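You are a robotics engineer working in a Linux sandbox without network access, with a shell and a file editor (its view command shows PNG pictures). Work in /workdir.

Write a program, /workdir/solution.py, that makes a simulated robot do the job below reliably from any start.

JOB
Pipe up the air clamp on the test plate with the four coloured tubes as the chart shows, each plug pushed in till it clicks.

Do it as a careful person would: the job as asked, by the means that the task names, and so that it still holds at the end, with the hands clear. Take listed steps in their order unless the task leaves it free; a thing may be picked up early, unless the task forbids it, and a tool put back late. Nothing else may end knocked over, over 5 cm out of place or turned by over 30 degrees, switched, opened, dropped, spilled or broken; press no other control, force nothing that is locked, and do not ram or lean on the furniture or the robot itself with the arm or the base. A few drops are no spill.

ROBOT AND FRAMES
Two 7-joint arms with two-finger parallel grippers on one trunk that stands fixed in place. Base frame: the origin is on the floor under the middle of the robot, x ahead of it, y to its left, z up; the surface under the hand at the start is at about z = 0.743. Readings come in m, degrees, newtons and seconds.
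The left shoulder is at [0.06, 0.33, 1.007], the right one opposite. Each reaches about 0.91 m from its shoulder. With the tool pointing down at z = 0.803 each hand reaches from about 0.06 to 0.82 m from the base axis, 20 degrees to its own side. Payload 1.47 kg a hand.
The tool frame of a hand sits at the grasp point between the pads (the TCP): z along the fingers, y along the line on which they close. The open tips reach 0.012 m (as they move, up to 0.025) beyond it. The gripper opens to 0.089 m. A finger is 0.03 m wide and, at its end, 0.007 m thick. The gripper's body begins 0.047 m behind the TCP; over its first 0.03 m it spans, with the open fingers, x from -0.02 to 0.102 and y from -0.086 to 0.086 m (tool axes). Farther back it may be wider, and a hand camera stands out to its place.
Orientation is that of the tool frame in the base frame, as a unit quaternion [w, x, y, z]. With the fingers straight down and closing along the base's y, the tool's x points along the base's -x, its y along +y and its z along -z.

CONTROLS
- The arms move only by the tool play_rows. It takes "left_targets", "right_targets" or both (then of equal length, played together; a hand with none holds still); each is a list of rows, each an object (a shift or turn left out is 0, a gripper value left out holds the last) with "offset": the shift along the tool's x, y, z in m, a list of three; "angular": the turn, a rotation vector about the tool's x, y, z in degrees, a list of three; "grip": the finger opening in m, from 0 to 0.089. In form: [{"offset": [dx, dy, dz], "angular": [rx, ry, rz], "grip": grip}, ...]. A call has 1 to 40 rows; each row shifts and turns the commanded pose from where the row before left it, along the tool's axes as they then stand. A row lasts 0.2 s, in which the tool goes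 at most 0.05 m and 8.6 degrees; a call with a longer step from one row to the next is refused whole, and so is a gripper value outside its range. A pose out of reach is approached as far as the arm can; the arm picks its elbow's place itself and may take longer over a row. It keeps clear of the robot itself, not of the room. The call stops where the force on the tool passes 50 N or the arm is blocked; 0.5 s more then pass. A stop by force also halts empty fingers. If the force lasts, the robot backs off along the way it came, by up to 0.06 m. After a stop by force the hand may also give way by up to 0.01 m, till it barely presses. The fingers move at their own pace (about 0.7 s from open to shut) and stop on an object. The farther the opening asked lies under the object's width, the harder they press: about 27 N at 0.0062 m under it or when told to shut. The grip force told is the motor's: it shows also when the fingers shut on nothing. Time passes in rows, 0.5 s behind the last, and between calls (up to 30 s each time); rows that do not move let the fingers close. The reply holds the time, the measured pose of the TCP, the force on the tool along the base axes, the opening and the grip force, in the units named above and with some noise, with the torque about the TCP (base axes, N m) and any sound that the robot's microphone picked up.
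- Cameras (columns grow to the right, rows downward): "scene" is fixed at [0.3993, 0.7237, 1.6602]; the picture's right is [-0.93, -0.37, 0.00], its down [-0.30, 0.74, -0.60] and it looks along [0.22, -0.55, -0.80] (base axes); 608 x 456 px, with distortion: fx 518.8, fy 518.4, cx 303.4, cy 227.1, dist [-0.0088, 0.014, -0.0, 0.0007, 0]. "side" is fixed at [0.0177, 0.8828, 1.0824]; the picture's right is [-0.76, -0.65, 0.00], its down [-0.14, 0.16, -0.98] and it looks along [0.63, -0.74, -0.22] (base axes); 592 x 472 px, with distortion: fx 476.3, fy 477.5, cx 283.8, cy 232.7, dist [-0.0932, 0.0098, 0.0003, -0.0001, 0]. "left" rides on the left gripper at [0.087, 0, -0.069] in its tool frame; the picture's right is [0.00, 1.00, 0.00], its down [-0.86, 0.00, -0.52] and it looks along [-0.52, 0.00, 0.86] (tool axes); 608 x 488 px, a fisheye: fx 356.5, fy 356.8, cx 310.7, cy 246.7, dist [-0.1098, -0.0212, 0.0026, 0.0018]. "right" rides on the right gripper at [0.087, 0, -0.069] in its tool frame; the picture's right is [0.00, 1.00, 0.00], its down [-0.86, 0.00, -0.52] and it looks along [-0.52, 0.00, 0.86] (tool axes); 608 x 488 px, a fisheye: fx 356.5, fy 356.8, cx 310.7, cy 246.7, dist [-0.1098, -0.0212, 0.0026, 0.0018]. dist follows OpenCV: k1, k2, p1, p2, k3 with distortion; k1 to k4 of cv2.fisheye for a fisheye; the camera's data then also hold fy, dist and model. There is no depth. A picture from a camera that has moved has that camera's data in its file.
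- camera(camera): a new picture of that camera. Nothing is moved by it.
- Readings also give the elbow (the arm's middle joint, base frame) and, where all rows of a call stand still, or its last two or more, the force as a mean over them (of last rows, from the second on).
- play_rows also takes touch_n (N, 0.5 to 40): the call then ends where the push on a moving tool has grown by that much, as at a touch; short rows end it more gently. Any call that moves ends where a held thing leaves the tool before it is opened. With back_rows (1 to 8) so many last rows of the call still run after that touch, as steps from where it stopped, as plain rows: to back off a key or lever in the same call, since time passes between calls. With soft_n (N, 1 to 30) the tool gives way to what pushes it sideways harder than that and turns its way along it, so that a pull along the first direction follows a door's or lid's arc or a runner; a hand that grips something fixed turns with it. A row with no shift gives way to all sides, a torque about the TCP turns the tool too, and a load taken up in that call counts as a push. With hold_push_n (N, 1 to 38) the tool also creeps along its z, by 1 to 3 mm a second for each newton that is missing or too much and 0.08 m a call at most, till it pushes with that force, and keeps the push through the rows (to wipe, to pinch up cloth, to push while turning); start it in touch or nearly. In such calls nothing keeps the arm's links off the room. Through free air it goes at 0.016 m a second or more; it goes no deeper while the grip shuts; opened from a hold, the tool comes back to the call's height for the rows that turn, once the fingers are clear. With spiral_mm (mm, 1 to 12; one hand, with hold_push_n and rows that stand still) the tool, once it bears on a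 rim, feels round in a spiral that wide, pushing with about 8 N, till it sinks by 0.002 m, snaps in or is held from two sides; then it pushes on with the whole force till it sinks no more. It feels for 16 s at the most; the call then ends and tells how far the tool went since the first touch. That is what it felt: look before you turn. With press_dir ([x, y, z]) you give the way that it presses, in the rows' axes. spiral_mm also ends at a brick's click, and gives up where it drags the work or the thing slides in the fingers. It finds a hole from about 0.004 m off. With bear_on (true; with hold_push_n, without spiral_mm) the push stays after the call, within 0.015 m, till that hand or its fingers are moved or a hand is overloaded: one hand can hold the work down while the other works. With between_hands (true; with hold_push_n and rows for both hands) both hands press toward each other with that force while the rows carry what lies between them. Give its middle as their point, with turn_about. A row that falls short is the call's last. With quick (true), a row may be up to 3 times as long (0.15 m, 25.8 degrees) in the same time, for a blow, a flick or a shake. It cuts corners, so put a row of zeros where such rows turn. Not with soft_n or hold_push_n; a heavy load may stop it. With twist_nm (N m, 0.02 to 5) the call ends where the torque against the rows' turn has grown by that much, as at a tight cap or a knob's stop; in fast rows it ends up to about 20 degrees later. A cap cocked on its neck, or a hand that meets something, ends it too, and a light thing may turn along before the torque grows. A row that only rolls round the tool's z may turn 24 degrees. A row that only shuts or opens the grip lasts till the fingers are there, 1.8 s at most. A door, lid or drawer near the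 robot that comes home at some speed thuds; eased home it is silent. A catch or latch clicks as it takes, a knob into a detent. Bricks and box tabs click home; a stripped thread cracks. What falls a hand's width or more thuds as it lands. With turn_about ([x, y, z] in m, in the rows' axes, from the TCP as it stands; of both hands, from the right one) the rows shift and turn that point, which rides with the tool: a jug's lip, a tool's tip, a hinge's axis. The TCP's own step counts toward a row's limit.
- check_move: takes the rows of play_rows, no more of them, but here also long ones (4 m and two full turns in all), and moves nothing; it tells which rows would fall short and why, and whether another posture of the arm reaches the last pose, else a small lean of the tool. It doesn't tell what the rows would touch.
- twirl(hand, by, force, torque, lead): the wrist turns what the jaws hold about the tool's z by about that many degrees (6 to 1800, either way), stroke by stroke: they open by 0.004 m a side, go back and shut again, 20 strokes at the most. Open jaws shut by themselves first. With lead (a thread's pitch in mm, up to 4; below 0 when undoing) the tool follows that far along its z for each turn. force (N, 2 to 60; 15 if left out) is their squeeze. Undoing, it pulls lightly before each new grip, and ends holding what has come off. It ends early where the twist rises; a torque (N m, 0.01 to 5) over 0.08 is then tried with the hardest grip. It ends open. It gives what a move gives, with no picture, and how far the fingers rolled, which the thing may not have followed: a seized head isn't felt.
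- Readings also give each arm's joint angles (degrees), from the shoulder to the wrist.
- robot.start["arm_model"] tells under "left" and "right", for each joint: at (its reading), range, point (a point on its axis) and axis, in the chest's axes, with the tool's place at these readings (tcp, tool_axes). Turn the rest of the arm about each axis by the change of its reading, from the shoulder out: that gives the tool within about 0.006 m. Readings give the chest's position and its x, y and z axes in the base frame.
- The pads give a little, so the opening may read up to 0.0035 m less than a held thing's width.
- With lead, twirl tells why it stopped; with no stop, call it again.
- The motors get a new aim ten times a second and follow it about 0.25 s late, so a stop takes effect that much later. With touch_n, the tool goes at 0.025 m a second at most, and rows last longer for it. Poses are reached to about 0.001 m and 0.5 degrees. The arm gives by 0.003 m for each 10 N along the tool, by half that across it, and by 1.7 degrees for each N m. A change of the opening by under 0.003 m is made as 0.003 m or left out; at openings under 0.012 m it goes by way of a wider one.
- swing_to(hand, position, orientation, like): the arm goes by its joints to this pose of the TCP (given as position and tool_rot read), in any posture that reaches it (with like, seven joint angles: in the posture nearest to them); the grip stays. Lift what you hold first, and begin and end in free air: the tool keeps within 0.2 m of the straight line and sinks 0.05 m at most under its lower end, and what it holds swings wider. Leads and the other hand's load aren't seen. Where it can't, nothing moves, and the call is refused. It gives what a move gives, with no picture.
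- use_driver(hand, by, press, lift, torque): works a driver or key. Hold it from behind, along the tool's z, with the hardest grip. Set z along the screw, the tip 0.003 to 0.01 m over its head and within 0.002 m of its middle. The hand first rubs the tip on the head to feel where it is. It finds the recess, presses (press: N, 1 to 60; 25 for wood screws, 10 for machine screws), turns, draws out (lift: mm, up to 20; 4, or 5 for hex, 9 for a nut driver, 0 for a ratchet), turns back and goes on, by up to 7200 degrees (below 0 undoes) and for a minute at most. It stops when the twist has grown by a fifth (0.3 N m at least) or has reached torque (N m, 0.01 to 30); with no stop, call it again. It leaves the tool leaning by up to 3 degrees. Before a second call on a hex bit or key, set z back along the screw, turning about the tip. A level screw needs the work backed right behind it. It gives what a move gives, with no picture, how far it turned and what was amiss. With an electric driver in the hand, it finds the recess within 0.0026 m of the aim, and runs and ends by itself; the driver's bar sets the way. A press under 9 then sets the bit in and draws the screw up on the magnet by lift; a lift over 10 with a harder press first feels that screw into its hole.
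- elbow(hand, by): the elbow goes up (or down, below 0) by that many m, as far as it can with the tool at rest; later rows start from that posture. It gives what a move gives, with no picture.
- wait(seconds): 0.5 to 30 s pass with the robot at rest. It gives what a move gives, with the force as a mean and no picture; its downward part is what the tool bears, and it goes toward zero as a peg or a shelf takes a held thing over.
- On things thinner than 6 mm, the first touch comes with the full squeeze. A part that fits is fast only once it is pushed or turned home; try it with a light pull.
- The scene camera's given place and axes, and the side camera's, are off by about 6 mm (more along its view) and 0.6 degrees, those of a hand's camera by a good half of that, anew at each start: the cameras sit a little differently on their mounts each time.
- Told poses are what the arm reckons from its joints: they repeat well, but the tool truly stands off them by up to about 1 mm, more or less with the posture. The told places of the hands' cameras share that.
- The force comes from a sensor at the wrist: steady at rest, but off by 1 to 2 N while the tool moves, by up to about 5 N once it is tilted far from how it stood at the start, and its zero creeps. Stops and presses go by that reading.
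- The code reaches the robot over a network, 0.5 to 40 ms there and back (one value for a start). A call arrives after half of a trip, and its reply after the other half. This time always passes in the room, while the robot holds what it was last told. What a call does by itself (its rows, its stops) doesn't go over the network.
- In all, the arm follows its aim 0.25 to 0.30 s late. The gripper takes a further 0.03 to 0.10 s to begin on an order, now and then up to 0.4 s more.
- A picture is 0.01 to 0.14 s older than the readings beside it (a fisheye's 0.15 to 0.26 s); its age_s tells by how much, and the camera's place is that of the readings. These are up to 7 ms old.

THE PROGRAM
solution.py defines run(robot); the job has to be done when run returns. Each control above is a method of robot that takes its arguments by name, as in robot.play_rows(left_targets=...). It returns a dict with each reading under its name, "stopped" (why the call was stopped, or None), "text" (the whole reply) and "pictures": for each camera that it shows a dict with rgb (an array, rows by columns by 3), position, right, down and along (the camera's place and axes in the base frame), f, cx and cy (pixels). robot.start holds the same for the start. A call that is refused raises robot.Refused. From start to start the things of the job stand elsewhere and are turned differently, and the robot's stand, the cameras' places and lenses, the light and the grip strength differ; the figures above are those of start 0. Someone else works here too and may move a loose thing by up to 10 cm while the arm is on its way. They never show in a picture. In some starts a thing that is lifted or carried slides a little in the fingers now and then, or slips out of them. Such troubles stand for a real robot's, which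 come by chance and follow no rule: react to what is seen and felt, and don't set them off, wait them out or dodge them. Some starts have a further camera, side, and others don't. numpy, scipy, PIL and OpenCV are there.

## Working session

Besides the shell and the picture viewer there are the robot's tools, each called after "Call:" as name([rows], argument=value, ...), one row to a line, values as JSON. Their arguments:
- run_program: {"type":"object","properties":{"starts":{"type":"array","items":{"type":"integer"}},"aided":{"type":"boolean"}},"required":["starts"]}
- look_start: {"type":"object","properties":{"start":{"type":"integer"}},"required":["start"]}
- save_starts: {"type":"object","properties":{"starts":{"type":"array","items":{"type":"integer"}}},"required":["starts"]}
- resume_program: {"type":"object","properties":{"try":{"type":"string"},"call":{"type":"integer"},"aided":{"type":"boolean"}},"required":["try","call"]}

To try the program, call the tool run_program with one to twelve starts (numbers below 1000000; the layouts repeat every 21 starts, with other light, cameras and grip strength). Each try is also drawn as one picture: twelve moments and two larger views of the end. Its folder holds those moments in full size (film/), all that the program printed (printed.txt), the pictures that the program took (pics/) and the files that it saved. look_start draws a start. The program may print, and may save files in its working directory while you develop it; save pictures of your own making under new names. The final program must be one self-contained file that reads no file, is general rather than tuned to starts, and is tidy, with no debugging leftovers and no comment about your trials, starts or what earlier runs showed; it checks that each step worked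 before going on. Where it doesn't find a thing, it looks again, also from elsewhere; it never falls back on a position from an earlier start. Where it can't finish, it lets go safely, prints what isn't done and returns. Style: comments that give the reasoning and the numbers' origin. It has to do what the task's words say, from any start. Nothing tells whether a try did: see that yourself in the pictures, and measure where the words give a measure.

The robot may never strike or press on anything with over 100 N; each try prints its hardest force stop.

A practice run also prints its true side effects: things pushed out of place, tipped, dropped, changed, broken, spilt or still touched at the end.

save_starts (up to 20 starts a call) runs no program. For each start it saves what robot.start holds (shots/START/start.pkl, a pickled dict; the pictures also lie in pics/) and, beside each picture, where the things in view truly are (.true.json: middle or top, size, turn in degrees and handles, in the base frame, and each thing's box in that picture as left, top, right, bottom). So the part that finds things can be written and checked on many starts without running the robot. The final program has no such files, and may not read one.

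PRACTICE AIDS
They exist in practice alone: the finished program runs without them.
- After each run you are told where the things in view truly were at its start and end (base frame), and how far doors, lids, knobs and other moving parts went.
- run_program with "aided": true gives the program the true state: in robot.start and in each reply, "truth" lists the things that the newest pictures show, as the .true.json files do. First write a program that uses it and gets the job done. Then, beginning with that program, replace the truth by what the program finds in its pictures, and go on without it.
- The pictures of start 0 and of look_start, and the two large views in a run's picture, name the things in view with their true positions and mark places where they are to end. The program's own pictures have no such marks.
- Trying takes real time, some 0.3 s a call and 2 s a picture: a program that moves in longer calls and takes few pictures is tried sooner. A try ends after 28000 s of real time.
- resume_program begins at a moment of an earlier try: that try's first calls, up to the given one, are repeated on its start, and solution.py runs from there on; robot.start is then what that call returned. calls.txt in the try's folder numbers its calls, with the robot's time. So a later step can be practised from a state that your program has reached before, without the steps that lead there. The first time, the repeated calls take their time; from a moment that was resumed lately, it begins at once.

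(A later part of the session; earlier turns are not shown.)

View /workdir/view/z.png

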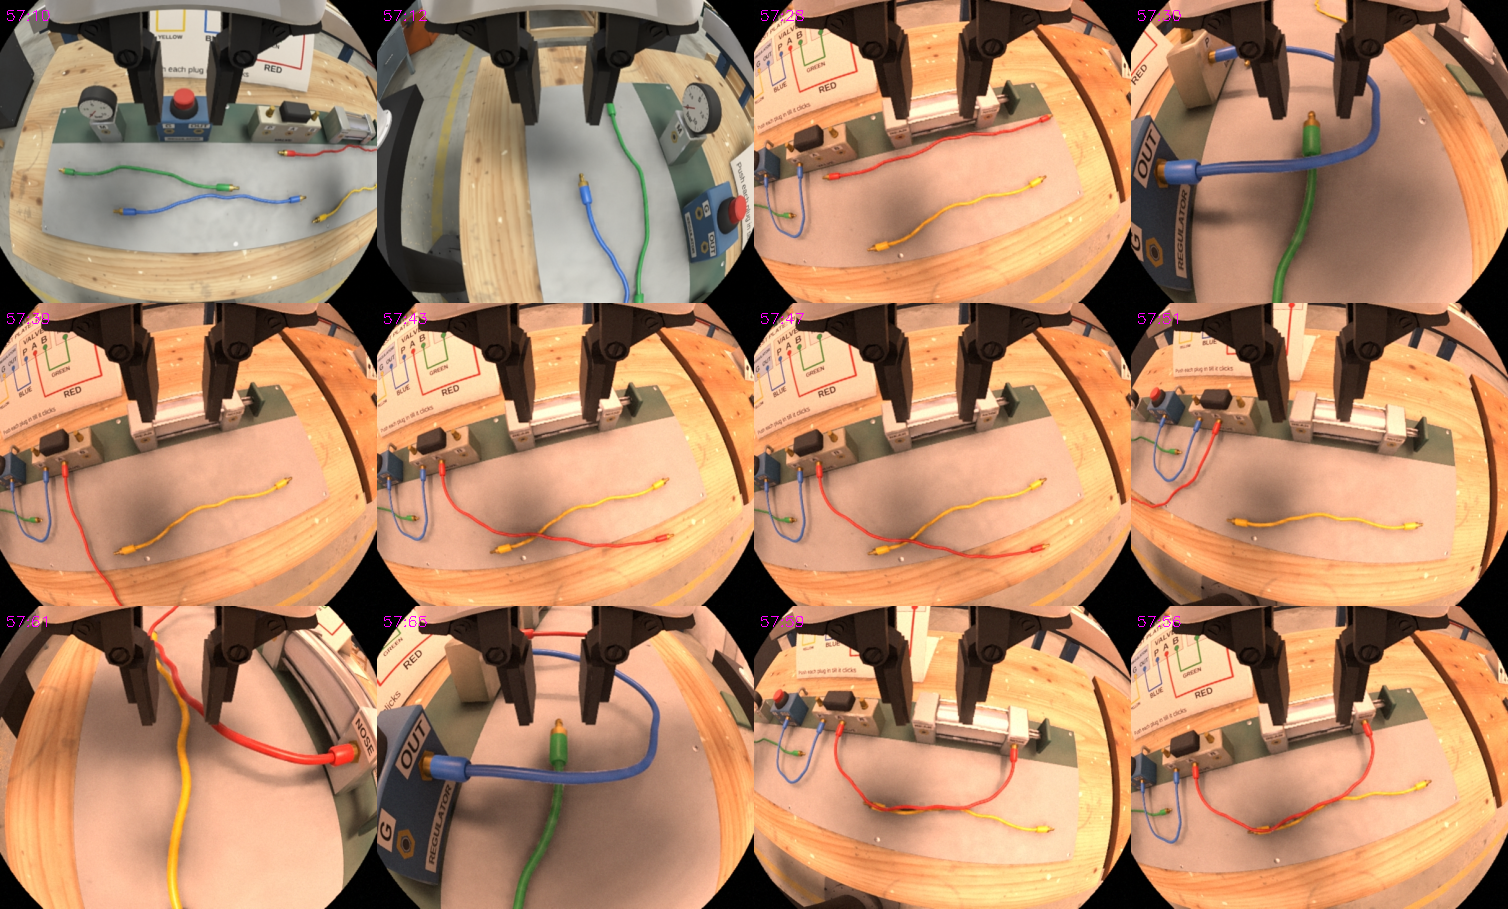

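```bash
cd /workdir; ls; ls src dev runs; wc -l src/*; cat dev/build.sh
```

```text
__pycache__
dev
pics
runs
shots
solution.py
src
start0
view
dev:
base.py
build.sh
e1.py
e10.py
e2.py
e3.py
e4.py
e5.py
e6.py
e7.py
e8.py
e9.py
exp_common.py
hook.py
lib.py
mont.py
sh2.py
show.py
steps.sh
sub.py
t1.py
t2.py
t3.py
t4.py
t5.py
t6.py
truths.py
u1.py
u2.py
u3.py
u4.py
u5.py
u6.py
u7.py
vlog.py
w1.py
w2.py
w3.py
w4.py
w5.py
w6.py
x1.py
x2.py
x3.py
x4.py
x5.py
x6.py
x7.py
x8.py
z1.py

runs:
003_start0
004_start0
005_start0
006_start0
007_start0
007_start21
008_start0
009_start0
010_start42
010_start57
011_start43
011_start44
011_start46
011_start47
011_start50
011_start51
011_start52
011_start53
011_start56
011_start58
011_start59
011_start62
012_start43
012_start44
012_start50
013_start44
014_start42
014_start46
014_start51
014_start57
014_start58
014_start59
015_start46
016_start44
016_start46
017_start44
017_start46
018_start43
018_start47
018_start51
018_start57
018_start58
018_start59

src:
p1_head.py
p2_geom.py
p3_ports.py
p4_plugs.py
p5_paths.py
p6_rig.py
p7_survey.py
p8_job.py
   57 src/p1_head.py
  134 src/p2_geom.py
  119 src/p3_ports.py
  220 src/p4_plugs.py
  160 src/p5_paths.py
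  127 src/p6_rig.py
  103 src/p7_survey.py
  473 src/p8_job.py
 1393 total
#!/bin/bash
cd /workdir
if [ "$1" = final ]; then cat src/p*.py > solution.py; else cat src/p*.py dev/hook.py $1 > solution.py; fi
python3 -m py_compile solution.py && wc -l solution.py
```

```bash
cd /workdir; cat src/p1_head.py src/p2*.py src/p3*.py
```

```text
"""Pipe up the air clamp: four tubes, eight push-in plugs."""
import itertools

import cv2
import numpy as np
from scipy.optimize import least_squares
from scipy.spatial.transform import Rotation

HANDS = ("left", "right")
SIDE = {"left": 1.0, "right": -1.0}
UP = np.array([0.0, 0.0, 1.0])

# ---------------------------------------------------------------- the work
# All sizes are in metres, measured in calibrated hand-camera pictures.  The plate's frame has its
# origin in port A; u points into the ports, v to the left along their row, and w up.
CHART = {"yellow": ("M", "G"), "blue": ("OUT", "P"), "red": ("A", "NOSE"), "green": ("B", "REAR")}
PORT_V = {"M": 0.340, "G": 0.225, "OUT": 0.175, "P": 0.050, "A": 0.0, "B": -0.050,
          "REAR": -0.161, "NOSE": -0.319}
PORT_Z = 0.790          # first guess of the ports' height; the survey measures it
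PLATE_W = -0.0440       # the plate's top
TABLE_W = -0.0500       # the bench under the 6 mm plate
PLATE = (-0.210, 0.090, -0.500, 0.500, TABLE_W, PLATE_W)      # boxes: from and to in u, v and w
BENCH = (-0.310, 0.450, -0.650, 0.650, -0.090, TABLE_W)
FIXTURES = np.array([
    (0.000, 0.042, 0.319, 0.361, PLATE_W, 0.032),       # gauge block
    (0.004, 0.034, 0.306, 0.374, 0.032, 0.104),         # its dial
    (0.000, 0.060, 0.153, 0.247, PLATE_W, 0.032),       # regulator
    (0.006, 0.054, 0.177, 0.223, 0.032, 0.078),         # its knob
    (0.060, 0.125, 0.190, 0.210, PLATE_W, 0.012),       # its supply pipe
    (0.000, 0.040, -0.072, 0.072, PLATE_W, 0.032),      # valve
    (0.002, 0.038, -0.062, 0.062, 0.032, 0.062),        # its solenoid and silencers
    (0.000, 0.062, -0.338, -0.142, PLATE_W, 0.036),     # clamp cylinder
    (-0.002, 0.064, -0.384, -0.338, -0.034, 0.034),     # its rod and pad
    (0.120, 0.400, -0.360, 0.360, TABLE_W, 0.080),      # wherever the leaning chart may stand
    (0.160, 0.400, -0.360, 0.360, 0.080, 0.225)])

# A plug's parts as rings: distance along its axis from its middle, and radius.
TUBE_R, PLUG_R, COLLAR_FACE, TIP = 0.003, 0.0065, 0.009, 0.021
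STUB = ((-0.031, TUBE_R), (-0.020, TUBE_R))                           # the tube's end and the sleeve
SLEEVE = ((-0.020, 0.005), (-0.0185, 0.0062), (0.002, 0.0062))        # have the tube's colour,
COLLAR = ((0.002, 0.0056), (COLLAR_FACE, 0.0056))                     # collar and stem are brass
STEM = ((COLLAR_FACE, 0.0026), (0.0195, 0.0026), (TIP, 0.0015))
SPAN = {"yellow": 0.315, "blue": 0.323, "red": 0.465, "green": 0.315}  # plug to plug, lying straight

# ---------------------------------------------------------------- the hands
STIFF_ALONG, STIFF_ACROSS = 2400.0, 4000.0      # N/m at a port, along the push and across it (measured)
OPEN = 0.026            # jaws 6.5 mm wider than a plug on each side
FINGERTIP = 0.025       # how far the fingers reach past the TCP at that opening
GRIPPER = np.array([                                    # boxes in the tool's x, y and z, jaws at OPEN
    (-0.016, 0.016, 0.013, 0.020, 0.012, FINGERTIP), (-0.016, 0.016, -0.020, -0.013, 0.012, FINGERTIP),
    (-0.016, 0.016, 0.013, 0.028, -0.020, 0.012), (-0.016, 0.016, -0.028, -0.013, -0.020, 0.012),
    (-0.019, 0.019, 0.013, 0.040, -0.030, -0.008), (-0.019, 0.019, -0.040, -0.013, -0.030, -0.008),
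    (-0.019, 0.019, 0.020, 0.066, -0.060, -0.024), (-0.019, 0.019, -0.066, -0.020, -0.060, -0.024),
    (-0.024, 0.037, -0.052, 0.052, -0.155, -0.046),     # body
    (-0.058, -0.030, -0.018, 0.018, -0.127, -0.085),    # block on its front
    (0.037, 0.112, -0.020, 0.020, -0.125, -0.064),      # camera
    (-0.045, 0.045, -0.045, 0.045, -0.270, -0.155)])    # wrist


# ---------------------------------------------------------------- geometry
def unit(v):
    return v / np.linalg.norm(v, axis=-1, keepdims=True)


def wrap(degrees):
    return (degrees + 180.0) % 360.0 - 180.0


def heading(yaw, pitch=0.0):
    a, b = np.radians([yaw, pitch])
    return np.array([np.cos(a) * np.cos(b), np.sin(a) * np.cos(b), np.sin(b)])


def bearing(v):
    return np.degrees(np.arctan2(v[1], v[0]))


def pose(point, yaw, tilt=0.0, roll=0.0):
    """A hand's pose: TCP, then yaw (the way the tool's -x points, which is the way the camera looks
    and a held plug points), tilt (fingers forward) and roll, in degrees.  Yaw is not wrapped."""
    return np.array([*point, yaw, tilt, roll], float)


def axes(at):
    """The tool's axes, as columns, for one pose or for an array of poses."""
    turn = Rotation.from_euler("ZYX", at[..., 3:] * [1.0, -1.0, 1.0], degrees=True)
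    return turn.as_matrix() * [-1.0, 1.0, -1.0]


def moved(at, by):
    return pose(at[:3] + by, *at[3:])


def skin(box, step=0.008):
    """Points on the faces of a box."""
    ticks = [np.linspace(a, b, int((b - a) / step) + 2) for a, b in np.reshape(box, (3, 2))]
    points = np.stack(np.meshgrid(*ticks), -1).reshape(-1, 3)
    return points[((points == box[0::2]) | (points == box[1::2])).any(1)]


def box_distance(points, boxes):
    """How far each point is from the nearest box; below 0 inside one."""
    boxes = np.reshape(boxes, (-1, 6))
    out = np.maximum(boxes[:, 0::2] - points[..., None, :], points[..., None, :] - boxes[:, 1::2])
    return (np.linalg.norm(np.maximum(out, 0.0), axis=-1) + np.minimum(out.max(-1), 0.0)).min(-1)


GRIPPER_SKIN = [skin(box) for box in GRIPPER]


class Plate:
    """Where the test plate lies: port A and the heading into the ports."""

    def __init__(self, origin, yaw):
        self.origin, self.yaw = np.array(origin, float), float(yaw)
        self.axes = np.array([heading(yaw), heading(yaw + 90.0), UP])

    def to_base(self, uvw):
        return self.origin + np.asarray(uvw, float) @ self.axes

    def to_plate(self, xyz):
        return (np.asarray(xyz, float) - self.origin) @ self.axes.T

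    def port(self, name):
        return self.to_base([0.0, PORT_V[name], 0.0])

    def floor(self, xyz):
        """The height of what lies under a point: the plate or the bench."""
        u, v, _ = np.moveaxis(self.to_plate(xyz), -1, 0)
        on_plate = (u > PLATE[0]) & (u < PLATE[1]) & (np.abs(v) < PLATE[3])
        return self.origin[2] + np.where(on_plate, PLATE_W, TABLE_W)

    def clearance(self, at, boxes=FIXTURES, opening=OPEN):
        """How near the hand comes to the boxes at this pose."""
        fingers = np.vstack(GRIPPER_SKIN[:8])
        fingers[:, 1] += np.sign(fingers[:, 1]) * (opening - OPEN) / 2.0
        return box_distance(self.to_plate(at[:3] + np.vstack([fingers, *GRIPPER_SKIN[8:]]) @ axes(at).T), boxes).min()


def camera_seat(picture, at):
    """The place and axes of a hand's camera in the tool frame, as a picture's data give them."""
    told = Rotation.from_matrix(np.array([picture["right"], picture["down"], picture["along"]]).T)
    return (picture["position"] - at[:3]) @ axes(at), axes(at).T @ told.as_matrix()


class View:
    """One picture of a hand's fisheye, with the hand's pose at that moment."""

    def __init__(self, hand, picture, at, opening, seat, mount):
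        self.hand, self.at, self.opening, self.rgb = hand, at, opening, picture["rgb"]
        self.focal = np.array([picture["f"], picture["fy"]])
        self.centre = np.array([picture["cx"], picture["cy"]])
        self.dist = np.array(picture["dist"], float)
        # The camera is placed from the hand's reading and its seat on the hand, so that what it
        # shows agrees with where the fingers go.
        self.told_place, self.told_axes = at[:3] + axes(at) @ seat[0], axes(at) @ seat[1]
        self.set_mount(mount)

    def set_mount(self, mount):
        """Allow for how the camera really sits: off its seat by a shift and a turn in its own axes."""
        self.place = self.told_place + self.told_axes @ mount[:3]
        self.axes = self.told_axes @ Rotation.from_rotvec(mount[3:]).as_matrix()

    def project(self, points):
        q = (np.asarray(points) - self.place) @ self.axes
        r = np.hypot(q[..., 0], q[..., 1]) + 1e-12
        angle = np.minimum(np.arctan2(r, q[..., 2]), 1.3)   # the lens model folds back farther out
        bent = angle * (1.0 + angle ** 2 * np.polyval(self.dist[::-1], angle ** 2))
        return q[..., :2] * (bent / r)[..., None] * self.focal + self.centre

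    def rays(self, pixels):
        xy = (np.asarray(pixels, float) - self.centre) / self.focal
        bent = np.linalg.norm(xy, axis=-1) + 1e-12
        angle = bent.copy()
        for _ in range(8):
            angle = np.minimum(bent / (1.0 + angle ** 2 * np.polyval(self.dist[::-1], angle ** 2)), 1.3)
        q = np.concatenate([xy * (np.sin(angle) / bent)[..., None], np.cos(angle)[..., None]], -1)
        return q @ self.axes.T

    def on_plane(self, pixels, point, normal):
        d = self.rays(pixels)
        return self.place + d * (((point - self.place) @ normal) / (d @ normal))[..., None]

    def flatten(self, image, corner, across, down, shape):
        """The picture as it would look painted on a plane: one pixel per step across and down."""
        coarse = 8      # the lens bends so slowly that every eighth point is enough to compute
        rows, cols = [(np.arange(n // coarse + 3) - 0.5) * coarse - 0.5 for n in shape]
        grid = self.project(corner + rows[:, None, None] * down + cols[:, None] * across)
        grid = cv2.resize(grid.astype(np.float32), None, fx=coarse, fy=coarse)
        grid = grid[coarse:coarse + shape[0], coarse:coarse + shape[1]]
        return cv2.remap(image, grid, None, cv2.INTER_LINEAR)


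# ---------------------------------------------------------------- finding the ports
def brassiness(view):
    """Yellow against blue, as a ratio, so that shade and exposure drop out."""
    rgb = view.rgb.astype(np.float32)
    return np.log((rgb[..., 0] + rgb[..., 1] + 16.0) / (2.0 * rgb[..., 2] + 16.0))


def ring_match(view, middle, yaw, half_width, half_height, step):
    """How well a port's brass ring (a hexagon of 16.4 mm round one of 10 mm) matches at each point
    of an upright patch.  Gives the scores and a function from their indices to points."""
    k = int(0.011 / step)
    y, z = np.abs(np.mgrid[-k:k + 1, -k:k + 1][::-1]) * step
    size = np.maximum(z, 0.5 * z + 0.866 * y)
    pixel = np.linalg.norm(middle - view.place) / view.focal[0]
    ring = cv2.GaussianBlur(((size > 0.005) & (size < 0.0082)).astype(np.float32), (0, 0),
                            np.clip(pixel, 0.0005, 0.0012) / step)
    across, down = heading(yaw - 90.0) * step, -UP * step
    cols, rows = int(half_width / step), int(half_height / step)
    patch = view.flatten(brassiness(view), middle - (cols + k) * across - (rows + k) * down,
                         across, down, (2 * (rows + k) + 1, 2 * (cols + k) + 1))
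    score = cv2.matchTemplate(patch, ring, cv2.TM_CCOEFF_NORMED)
    # Brass stands out from steel or paint by about 1 in this measure: ignore fainter patterns.
    contrast = cv2.matchTemplate(patch, ring, cv2.TM_CCOEFF) / (ring.var() * ring.size)
    score[contrast < 0.2] = 0.0
    return score, lambda i, j: middle + np.multiply.outer(j - cols, across) + np.multiply.outer(i - rows, down)


def peak(score):
    """The highest score and its row and column, to a fraction; the score is 0 if it lies on the border."""
    i, j = np.unravel_index(score.argmax(), score.shape)
    if not (0 < i < score.shape[0] - 1 and 0 < j < score.shape[1] - 1):
        return 0.0, i, j
    di, dj = [0.5 * (a - c) / (a - 2.0 * b + c) for a, b, c in (score[i - 1:i + 2, j], score[i, j - 1:j + 2])]
    return score[i, j], i + di, j + dj


def see_port(view, point, yaw, within):
    """The pixel of the empty port that lies within some distance of the point, or None."""
    score, place = ring_match(view, point, yaw, within, within, 0.00025)
    best, i, j = peak(score)
    return view.project(place(i, j)) if best > 0.82 else None


def see_fingertip(view, side):
    """Find a black fingertip on the plane of its face that is turned to the camera.  Gives the score,
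    the corner between its pad's face and its end, and that corner's pixel."""
    step, x, y, z = 0.00025, *axes(view.at).T
    corner = view.at[:3] + 0.015 * x + side * view.opening / 2.0 * y + 0.0235 * z
    along, out = np.mgrid[-28:29, -14:43] * step
    finger = ((out > 0.002) & (out < 0.007) & (along < 0.0)) | ((out > 0.0) & (out < 0.004) & (along < -0.0025))
    pattern = cv2.GaussianBlur(1.0 - finger.astype(np.float32), (0, 0), 1.5)
    across, down, slack = side * y * step, z * step, 72        # it may be 18 mm off on this slanting plane
    patch = view.flatten(np.log(view.rgb.astype(np.float32).sum(2) + 60.0), corner - (14 + slack) * across
                         - (28 + slack) * down, across, down, (57 + 2 * slack, 57 + 2 * slack))
    best, i, j = peak(cv2.matchTemplate(patch, pattern, cv2.TM_CCOEFF_NORMED))
    return best, corner, view.project(corner + (j - slack) * across + (i - slack) * down)


def find_plate(views):
    """Look for brass rings on upright planes across the bench, then for the ports' spacing in them."""
    spots = []
    for view, x in itertools.product(views, np.arange(0.52, 0.90, 0.03)):
        score, place = ring_match(view, np.array([x, view.place[1], PORT_Z]), 0.0, 0.35, 0.022, 0.001)
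        i, j = np.nonzero((score > 0.7) & (score == cv2.dilate(score, np.ones((15, 15), np.uint8))))
        points = view.on_plane(view.project(place(i, j)), UP * PORT_Z, UP)
        spots += zip(score[i, j], points)
    rings, weights = [], []
    for score, point in sorted(spots, key=lambda spot: -spot[0]):
        if len(rings) < 30 and all(np.linalg.norm(point - other) > 0.015 for other in rings):
            rings.append(point)
            weights.append(score)
    best, plate = 3.6, None     # five of the eight ports at least
    for a, b in itertools.permutations(rings, 2):
        yaw = wrap(bearing(a - b) - 90.0)
        for va, vb in itertools.combinations(PORT_V.values(), 2):
            if abs(yaw) < 35.0 and va - vb > 0.1 and abs(np.linalg.norm(a - b) - (va - vb)) < 0.012:
                guess = Plate((a + b - heading(yaw + 90.0) * (va + vb)) / 2.0, yaw)
                gaps = np.linalg.norm([rings - guess.port(name) for name in PORT_V], axis=2)
                fit = (np.array(weights) * np.maximum(1.0 - (gaps / 0.02) ** 2, 0.0)).max(1).sum()
                if fit > best:
                    best, plate = fit, guess
    return plate


def adjust(views, plate, mounts, within):
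    """Fit the plate's pose and both cameras' mounts to all sightings of ports in the views, and to the
    clearest sighting of each fingertip, which ties a camera to its hand just where the plugs are held."""
    ports, fingertips = [], []
    for view in views:
        pixels = {name: see_port(view, plate.port(name), plate.yaw, within) for name in PORT_V}
        names = [name for name in PORT_V if pixels[name] is not None]
        if names:
            ports.append((view, names, np.array([pixels[name] for name in names])))
    for hand, side in itertools.product(HANDS, (1.0, -1.0)):
        score, corner, pixel, view = max(((*see_fingertip(view, side), view) for view in views if view.hand == hand),
                                         key=lambda sighting: sighting[0])
        if score > 0.85:
            fingertips.append((view, corner, pixel))

    def unpack(x):
        fitted = dict(zip(HANDS, x[4:].reshape(2, 6)))
        for view in views:
            view.set_mount(fitted[view.hand])
        return Plate(x[:3], np.degrees(x[3])), fitted

    def misfit(x):
        # Each error is divided by its likely size: half a pixel for a port, less for a fingertip, which
        # no error of the arm enters; for a mount some 3 mm (more along the view) and 0.35 degrees.
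        fitted = unpack(x)[0]
        errors = [(view.project([fitted.port(name) for name in names]) - pixels).ravel() / 0.5 for view, names, pixels in ports]
        errors += [(view.project(corner) - pixel) / 0.15 for view, corner, pixel in fingertips]
        return np.concatenate(errors + [x[4:] / np.tile([0.003, 0.003, 0.005, 0.006, 0.006, 0.006], 2)])

    start = np.r_[plate.origin, np.radians(plate.yaw), mounts["left"], mounts["right"]]
    fit = least_squares(misfit, start, x_scale=1e-3, loss="soft_l1", f_scale=2.0)
    counts = {hand: sum(len(names) for view, names, _ in ports if view.hand == hand) for hand in HANDS}
    return (*unpack(fit.x), counts)
```

```bash
cd /workdir; cat src/p4*.py src/p5*.py
```

```text
# ---------------------------------------------------------------- finding tubes and plugs
BRASS = 0.55            # brass glints and mirrors, so it reads only this much in the yellow map


def sample(image, pixels):
    """The image's values at an array of pixels; 0 outside it."""
    flat = np.reshape(pixels, (-1, pixels.shape[-2], 2)).astype(np.float32)
    values = [cv2.remap(image, flat[k:k + 30000], None, cv2.INTER_LINEAR) for k in range(0, len(flat), 30000)]
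    return np.concatenate(values).reshape(pixels.shape[:-1] + image.shape[2:])


def colour_cast(views, plate):
    """The colour in which a camera shows the plate's grey mat."""
    mat = plate.to_base(skin(np.array([-0.19, -0.02, -0.48, 0.48, PLATE_W, PLATE_W]), 0.01))
    rgb = np.vstack([sample(view.rgb, view.project(mat)) for view in views]).astype(float)
    rgb = rgb[(rgb.min(1) > 50) & (rgb.max(1) < 250)]
    return np.median(rgb / rgb.mean(1, keepdims=True), 0)


def read_colours(view, plate, cast):
    """Give the view a map from 0 to 1 for each tube's colour, and maps of what hides the bench."""
    r, g, b = np.moveaxis(view.rgb.astype(np.float32) / cast.astype(np.float32), -1, 0)
    total = r + g + b + 12.0        # damps the grain in the dark
    x, y = (r - g) / total, (r + g - 2.0 * b) / total
    # In (x, y) red lies at (.50, .54), yellow and brass at (.11, .67), green at (-.31, .16) and blue
    # at (-.14, -.67); the bench's wood at (.10, .27) and the plate's green strip at (-.07, 0).
    off_yellow = np.maximum(x - 0.165 * y, 0.0) + np.maximum(-x - 0.05, 0.0)
    maps = {"red": (x - 0.25 * np.abs(y) - 0.06) / 0.24, "green": (0.25 * np.minimum(y, 0.0) - x - 0.07) / 0.17,
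            "blue": (-y - 0.10) / 0.45, "yellow": (y - 1.5 * off_yellow - 0.22) / 0.34}
    view.colour = {name: np.clip(values, 0.0, 1.0) for name, values in maps.items()}

    def not_behind(bodies):
        mask = np.ones(r.shape, np.float32)
        for points in bodies:
            points = points[unit(points - view.place) @ view.axes[:, 2] > 0.3]
            if len(points) > 2:
                cv2.fillConvexPoly(mask, cv2.convexHull(view.project(points).round().astype(np.int32)), 0.0)
        return mask

    in_lens = (cv2.blur(view.rgb.max(2), (5, 5)) > 8).astype(np.float32)
    view.past_hand = in_lens * not_behind(view.at[:3] + part @ axes(view.at).T for part in GRIPPER_SKIN[:9])
    view.open = view.past_hand * not_behind(plate.to_base(skin(box, 0.02)) for box in FIXTURES[:9])


class Hold:
    """A place to take a tube by: a plug's middle and the way it points, or a spot on the tube."""

    def __init__(self, colour, point, yaw, pitch=0.0, is_plug=True, quality=0.0):
        self.colour, self.point, self.yaw, self.pitch = colour, np.array(point, float), yaw, pitch
        self.is_plug, self.quality = is_plug, quality
        self.axis = heading(yaw, pitch)

    def __repr__(self):
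        return f"{self.colour} {'plug' if self.is_plug else 'tube'} at {self.point.round(3)}"


def outline_distance(view, pixels, point, axis, part):
    """How many pixels each of the pixels lies outside the outline of a part of a plug."""
    side = unit(np.cross(axis, view.place - point))
    angles = np.arange(12)[:, None] * np.pi / 6.0
    rim = np.cos(angles) * side + np.sin(angles) * np.cross(axis, side)
    corners = view.project(point + np.vstack([along * axis + radius * rim for along, radius in part]))
    hull = corners[cv2.convexHull(corners.astype(np.float32), returnPoints=False)[:, 0]]
    edges = np.roll(hull, -1, 0) - hull
    normals = unit(edges[:, ::-1] * [1.0, -1.0] + 1e-9)
    return (pixels @ normals.T - (hull * normals).sum(1)).max(1)


def fit_plug(views, guess, prior, mask="open"):
    """Move a model of the plug until its outline matches the colours in the views.  prior gives further
    misfits of (point, yaw, pitch).  The result's quality is the share of the sleeve that is explained."""
    def regions(plug, margin):
        found = []
        for view in views:
            ends = view.project(plug.point + np.outer([STUB[0][0], 0.0, TIP], plug.axis))
            scale = view.focal[0] / np.linalg.norm(plug.point - view.place)     # pixels a metre
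            low, high = ends.min(0) - 0.016 * scale, ends.max(0) + 0.016 * scale
            stride = max(1, int(scale * 0.0009))
            pixels = np.mgrid[int(low[0]):int(high[0]):stride, int(low[1]):int(high[1]):stride].reshape(2, -1).T
            near = outline_distance(view, pixels, plug.point, plug.axis, ((STUB[0][0], PLUG_R), (TIP, PLUG_R)))
            back = unit(ends[0] - ends[1])
            pixels = pixels[(near < margin * scale) & ((pixels - ends[0]) @ back < -0.002 * scale)]
            if len(pixels):
                pixels = pixels[sample(getattr(view, mask), pixels) > 0.5]
            if len(pixels) > 20:
                seen = [sample(view.colour[name], pixels) for name in (plug.colour, "yellow")]
                found.append((view, pixels, seen, scale))
        return found

    def drawn(view, pixels, x, soft):
        axis = heading(x[3], x[4])
        stub, sleeve, collar, stem = [1.0 / (1.0 + np.exp(np.clip(
            outline_distance(view, pixels, x[:3], axis, part) / soft, -30, 30))) for part in (STUB, SLEEVE, COLLAR, STEM)]
        colour, brass = np.maximum(stub, sleeve), np.maximum(collar, stem)
        if (view.place - x[:3]) @ axis < 0.0:     # seen from behind, the sleeve hides the collar
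            return colour, np.maximum(brass - colour, 0.0)
        return np.maximum(colour - brass, 0.0), brass

    def misfits(x, found, blur):
        errors = []
        for view, pixels, (own, yellow), scale in found:
            colour, brass = drawn(view, pixels, x, 0.5 + blur * scale)
            error = [own - colour - BRASS * brass] if guess.colour == "yellow" else [own - colour, yellow - BRASS * brass]
            errors.append(np.concatenate(error) * 25.0 / np.sqrt(len(pixels)))
        return np.concatenate(errors + [prior(x[:3], x[3], x[4])])

    plug, x = guess, np.r_[guess.point, guess.yaw, guess.pitch]
    for margin, blur in ((0.007, 0.0008), (0.003, 0.0)):
        found = regions(plug, margin)
        if len(found) < len(views):
            return Hold(guess.colour, guess.point, guess.yaw, guess.pitch)
        steps = np.array([0.001, 0.001, 0.001, 2.0, 2.0])
        x = x + steps * least_squares(lambda d: misfits(x + steps * d, found, blur), np.zeros(5),
                                      ftol=1e-3, max_nfev=15).x
        plug = Hold(guess.colour, x[:3], x[3], x[4])
    overlaps = []
    for view, pixels, (own, _), scale in found:
        colour, brass = drawn(view, pixels, x, 0.5)
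        colour = colour + BRASS * brass * (guess.colour == "yellow")
        overlaps.append(np.minimum(own, colour).sum() / (np.maximum(own, colour).sum() + 1e-6))
    plug.quality = min(overlaps)
    return plug


# Where (along, across, in mm from its middle) a lying plug shows its own colour or not, and how much
# each group of points counts: sleeve, tube, beside the sleeve, beside the tube, ahead of the tip.
PLUG_PATTERN = [([(s, t) for s in (-16, -11, -6, -1) for t in (-4, 4)], 1.0),
                ([(s, 0) for s in (-28, -35, -42)], 0.4),
                ([(s, t) for s in (-17, -10, -3) for t in (-11, 11)], -0.5),
                ([(s, t) for s in (-33, -40) for t in (-8, 8)], -0.5),
                ([(s, t) for s in (30, 36) for t in (-4, 0, 4)], -1.5)]
BRASS_PATTERN = [([(6, -3), (6, 3), (12, 0), (17, 0)], 0.4)]
TUBE_PATTERN = [([(s, 0) for s in range(-20, 21, 5)], 1.0),
                ([(s, t) for s in (-20, -10, 0, 10, 20) for t in (-7, 7)], -1.0)]


class Map:
    """A view's colours painted on the plane in which lying tubes have their middle."""
    STEP = 0.0015
    CORNER = np.array([-0.42, -0.60, PLATE_W + 0.005])
    SHAPE = (360, 800)      # short of the chart's coloured lines and of the bench's brown ends

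    def __init__(self, view, plate):
        self.view, self.plate = view, plate
        self.colour = {name: view.flatten(values * view.open, plate.to_base(self.CORNER), plate.axes[1] * self.STEP,
                                          plate.axes[0] * self.STEP, self.SHAPE) for name, values in view.colour.items()}

    def points(self, cells):
        return self.plate.to_base(self.CORNER + np.c_[cells * self.STEP, np.zeros(len(cells))])

    def match(self, name, cells, pattern):
        """The pattern's score at each cell, for each of 48 headings."""
        turns = np.exp(1j * np.radians(np.arange(48) * 7.5))
        score = 0.0
        for points, weight in pattern:
            z = (cells @ [1, 1j])[:, None, None] + turns[:, None] * (np.array(points) @ [1, 1j]) * 0.001 / self.STEP
            score = score + weight * sample(self.colour[name], np.stack([z.imag, z.real], -1)).mean(-1)
        return score

    def cells(self, chosen, near, within):
        cells = np.argwhere(chosen)
        if near is not None:
            cells = cells[np.linalg.norm((self.points(cells) - near)[:, :2], axis=1) < within]
        return cells

    def best(self, name, cells, score, least, apart, is_plug):
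        """The best matches that lie at least some way apart."""
        holds, points, peaks = [], self.points(cells), score.max(1)
        while peaks.max() > least:
            k = peaks.argmax()
            holds.append(Hold(name, points[k], self.plate.yaw + 7.5 * score[k].argmax(), 0.0, is_plug, peaks[k]))
            peaks[np.linalg.norm(points - points[k], axis=1) < apart] = -np.inf
        return holds

    def plugs(self, name, near=None, within=0.0):
        thick = (cv2.blur(self.colour[name], (6, 6)) > 0.72).astype(np.uint8)     # a tube alone is too thin
        cells = self.cells(cv2.dilate(thick, np.ones((9, 9), np.uint8)), near, within)
        cells = cells[cells.sum(1) % 2 == 0]
        if not len(cells):
            return []
        score = self.match(name, cells, PLUG_PATTERN) + self.match("yellow", cells, BRASS_PATTERN)
        # A plug scores 1.1 to 1.5, a bare tube end under 1; for yellow the brass points add 0.2 to both.
        return self.best(name, cells, score, 1.22 if name == "yellow" else 1.04, 0.04, True)[:3]

    def spots(self, name, near=None, within=0.0):
        """Places where the tube runs straight enough to be taken."""
        cells = self.cells(cv2.blur(self.colour[name], (3, 3)) > 0.55, near, within)
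        if not len(cells):
            return []
        return self.best(name, cells, self.match(name, cells, TUBE_PATTERN), 0.5, 0.015, False)


def lying_plug(view, guess, plate):
    """A plug as one view shows it, if it lies on the plate or the bench."""
    height = plate.floor(guess.point) + PLUG_R
    start = Hold(guess.colour, view.on_plane(view.project(guess.point), UP * height, UP), guess.yaw)
    return fit_plug([view], start, lambda point, yaw, pitch: [(point[2] - height) / 0.0003, pitch / 1.0])


def held_plug(view, colour, in_hand):
    """The plug between the fingers.  One view cannot tell how far away it is: that is taken from the grasp."""
    gripped = view.at[:3] + axes(view.at) @ in_hand
    ray = unit(gripped - view.place)
    return fit_plug([view], Hold(colour, gripped, view.at[3]), lambda point, yaw, pitch: [
        (point - gripped) @ ray / 0.0005, wrap(yaw - view.at[3]) / 0.5, pitch / 20.0], "past_hand")


def crossing(views, pixels):
    """The point that lies nearest to the rays through one pixel of each view."""
    across = [np.eye(3) - np.outer(d, d) for d in (view.rays(pixel) for view, pixel in zip(views, pixels))]
    return np.linalg.solve(sum(across), sum(a @ view.place for a, view in zip(across, views)))


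def plug_from(views, guesses, plate):
    """A plug as two views show it.  It may be off the bench: on a tube, or past the bench's edge."""
    point = crossing(views, [view.project(guess.point) for view, guess in zip(views, guesses)])
    start = Hold(guesses[-1].colour, point, guesses[-1].yaw)
    return fit_plug(views, start, lambda point, yaw, pitch: [pitch / 30.0])


# ---------------------------------------------------------------- planning the hands' paths
TILT = 5.0              # with the fingers leaning forward this much, the hand's front clears the gauge
IN_HAND = np.array([-0.010, 0.0, 0.0213])   # a held plug's middle: its collar just ahead of the fingers
STAND_OFF = 0.030       # from the tip to the port, where both show between the fingers
HOVER = 0.045           # over a hold, for the last look at it
TRAVEL_Z = 0.96         # fingertips 35 mm over the tallest part, the gauge
REACH = 0.638           # upper arm and forearm are 0.649 long together
WRIST_SLACK = 20.0      # how far a swing of the elbow carries the yaw past the last joint's stops


def shoulder(hand):
    return np.array([0.06, 0.33 * SIDE[hand], 1.007])


def stretch(hand, path):
    """From the shoulder to the wrist, which lies 0.247 behind the TCP and 0.076 beside the tool's axis."""
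    z = axes(path)[..., 2]
    arm = path[..., :3] - 0.247 * z - shoulder(hand)
    along = (arm * z).sum(-1)
    return np.hypot(along, np.sqrt((arm * arm).sum(-1) - along ** 2) - 0.076)


def twist(hand, path):
    """The yaw counted from the arm's own bearing.  The last joint allows 5 to 355 degrees."""
    return path[..., 3] - bearing((path[..., :3] - shoulder(hand)).T)


def windings(hand, path):
    """The path with those whole turns added to its yaw that the wrist can follow."""
    paths = [path + [0.0, 0.0, 0.0, 360.0 * k, 0.0, 0.0] for k in range(-2, 3)]
    return [path for path in paths if np.abs(twist(hand, path) - 180.0).max() <= 180.0 + WRIST_SLACK]


def strain(hand, path):
    """0 for an easy path, about 1 near the arm's limits, and infinite past them."""
    far, turned = stretch(hand, path).max(), np.abs(twist(hand, path) - 180.0).max() - 180.0
    if far > REACH or turned > WRIST_SLACK:
        return np.inf
    return max(far - 0.61, 0.0) / 0.03 + max(turned + 5.0, 0.0) / 25.0


def eased(hand, at, margin=20.0):
    """A pose that need not be exact, drawn in and turned until it is easy for the arm."""
    at = at.copy()
    while stretch(hand, at) > 0.615 and np.linalg.norm((at[:3] - shoulder(hand))[:2]) > 0.25:
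        at[:2] += 0.005 * unit((shoulder(hand) - at[:3])[:2])
    turned = twist(hand, at)
    at[3] += np.clip(turned, margin, 360.0 - margin) - turned
    return at


def holding(point, yaw, tilt=TILT, in_hand=IN_HAND):
    """The hand's pose that has a held plug's middle at the point."""
    at = pose(point, yaw, tilt)
    return moved(at, -axes(at) @ in_hand)


def grasp_pose(hold):
    """Jaws across the plug or the tube.  A tube is taken upright, with the tips 3 mm below its middle."""
    if hold.is_plug:
        return holding(hold.point, hold.yaw, TILT + hold.pitch)
    return pose(hold.point + UP * (FINGERTIP - TUBE_R), hold.yaw)


def fits(plate, at):
    """Whether the open hand can go down to this grasp: clear of the fixtures all the way, and with no
    finger on the plate's rim while the thing lies lower, on the bench."""
    return (plate.to_plate(at[:3])[0] < 0.03 and plate.clearance(at, PLATE) > -0.003
            and all(plate.clearance(moved(at, UP * up)) > 0.004 for up in (0.0, 0.03, 0.06, 0.10, 0.14)))


def rake_path(plate, spot, side):
    """For a tube too near the fixtures to be gripped: the shut fingers come down behind it, side on and
    leaning away from the fixtures, and draw it into the open.  None where they do not fit."""
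    behind = spot.point + 0.016 * plate.axes[0]     # 6 mm between the tube and the 14 mm of fingers
    down = pose([*behind[:2], plate.floor(behind) + 0.003], plate.yaw + 90.0 * side, 0.0, -25.0 * side)
    down = moved(down, -FINGERTIP * axes(down)[:, 2])
    if any(plate.clearance(moved(down, UP * up), opening=0.0) < 0.005 for up in (0.0, 0.03, 0.06, 0.10, 0.14)):
        return None
    return np.array([down, moved(down, (-0.10 - plate.to_plate(spot.point)[0]) * plate.axes[0])])


def before_port(plate, port, gap):
    """Where a plug's middle is when its tip is a gap before the port."""
    return plate.port(port) - (gap + TIP) * plate.axes[0]


def tail_end(plate, colour, port, angle):
    """The free plug of a tube that is plugged in at one end and trails towards the robot, at an angle
    to the left."""
    point = before_port(plate, port, -0.012) + (SPAN[colour] - 0.012) * heading(plate.yaw + 180.0 - angle)
    point[2] = plate.floor(point) + PLUG_R
    return Hold(colour, point, plate.yaw + 180.0 - 1.2 * angle)


def tail_angles(colour):
    """Angles at which a trailing tube's free plug rests on the bare bench between the plate's rim and
    the bench's edge, where no other tube lies, and the shortfall in that."""
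    best = np.degrees(np.arccos(0.265 / (SPAN[colour] - 0.012)))
    options = [(best, 0.0)] + [(best / 2.0, 0.3)] * (SPAN[colour] < 0.35)
    return [(side * angle, cost) for angle, cost in options for side in (1.0, -1.0)]


def first_path(plate, hand, grasp, colour, port, angle):
    """Lift the tube by one plug until it hangs free, turn it, lay its tail down at the angle and end
    before the port.  Gives the path and how far the hand falls short of where the tail should land."""
    span, end = SPAN[colour], holding(before_port(plate, port, STAND_OFF), plate.yaw)
    ends = windings(hand, end[None])
    end = min(ends, key=lambda path: strain(hand, path) + abs(path[0, 3] - grasp[3]) / 2000.0)[0]
    # From a level plug the tube hangs down to 0.055 less than its span and 0.145 behind the hand.
    height = plate.origin[2] + PLATE_W + span - 0.02
    landing = tail_end(plate, colour, port, angle).point - 0.015 * plate.axes[0]
    top = landing + 0.13 * heading(plate.yaw - angle)
    top[2] = height
    wanted = holding(top, end[3] - angle, 20.0)
    top = eased(hand, wanted, 5.0)
    # While it turns, the tube's middle stays over the plate: clear of the fixtures and of the edge.
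    turning = []
    for t in np.linspace(0.0, 1.0, int(abs(top[3] - grasp[3]) / 25.0) + 3)[:-1]:
        at = grasp + t * (top - grasp)
        u = -0.14 + 0.07 * np.cos(np.radians(at[3] - plate.yaw))
        at[:3] += (u - plate.to_plate(at[:3])[0]) * plate.axes[0]
        turning.append(eased(hand, pose([*at[:2], top[2]], at[3], TILT), 5.0))
    # The tail's end stays where it lands if the hand comes down on a circle about it.
    laying = []
    for t in np.linspace(0.0, 1.0, 7)[1:-1]:
        at = top + t * (end - top)
        at[3] = top[3] + t ** 3 * (end[3] - top[3])
        radius = (1.0 - t) * np.linalg.norm(top[:3] - landing) + t * np.linalg.norm(end[:3] - landing)
        at[:3] = landing + radius * unit(at[:3] - landing)
        at[:3] -= max(plate.to_plate(at[:3] - end[:3] + plate.origin)[0] + 0.04 * (1.0 - t), 0.0) * plate.axes[0]
        laying.append(at)
    path = [moved(grasp, UP * 0.04), *turning, top, *laying, end]
    return np.array(path), np.linalg.norm(top[:3] - wanted[:3])


def second_path(plate, plug, first, second):
    """Bend a tube that is plugged in at one end into a U: the free plug goes round the first one on a
    shrinking radius, so the tube never pulls at it.  The path begins with the grasp."""
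    pivot = before_port(plate, first, 0.009)      # where the tube leaves the first plug
    side = np.sign(PORT_V[second] - PORT_V[first])

    def polar(point, axis):
        arm = point + SLEEVE[0][0] * axis - pivot
        return np.array([np.linalg.norm(arm[:2]), wrap(plate.yaw + 180.0 - bearing(arm)), arm[2]])

    a, b = polar(plug.point, plug.axis), polar(before_port(plate, second, STAND_OFF), plate.axes[0])
    likely = plate.yaw + 180.0 - 1.5 * a[1]
    yaws = likely + wrap(plug.yaw - likely), plate.yaw + 180.0 - 180.0 * side
    path = [holding(plug.point, yaws[0], TILT + plug.pitch)]
    for t in np.linspace(0.0, 1.0, 11):
        yaw = yaws[0] + t * (yaws[1] - yaws[0])
        slack = 0.012 * (1.0 - t)
        radius = a[0] + (b[0] - a[0]) * (1.0 - (1.0 - t) ** 1.3) - slack
        point = pivot + radius * heading(plate.yaw + 180.0 - a[1] - t * (b[1] - a[1]))
        point += UP * 0.035 * (1.0 - t ** 4)      # over the loops that are there already
        path.append(holding(point - SLEEVE[0][0] * heading(yaw), yaw))
```

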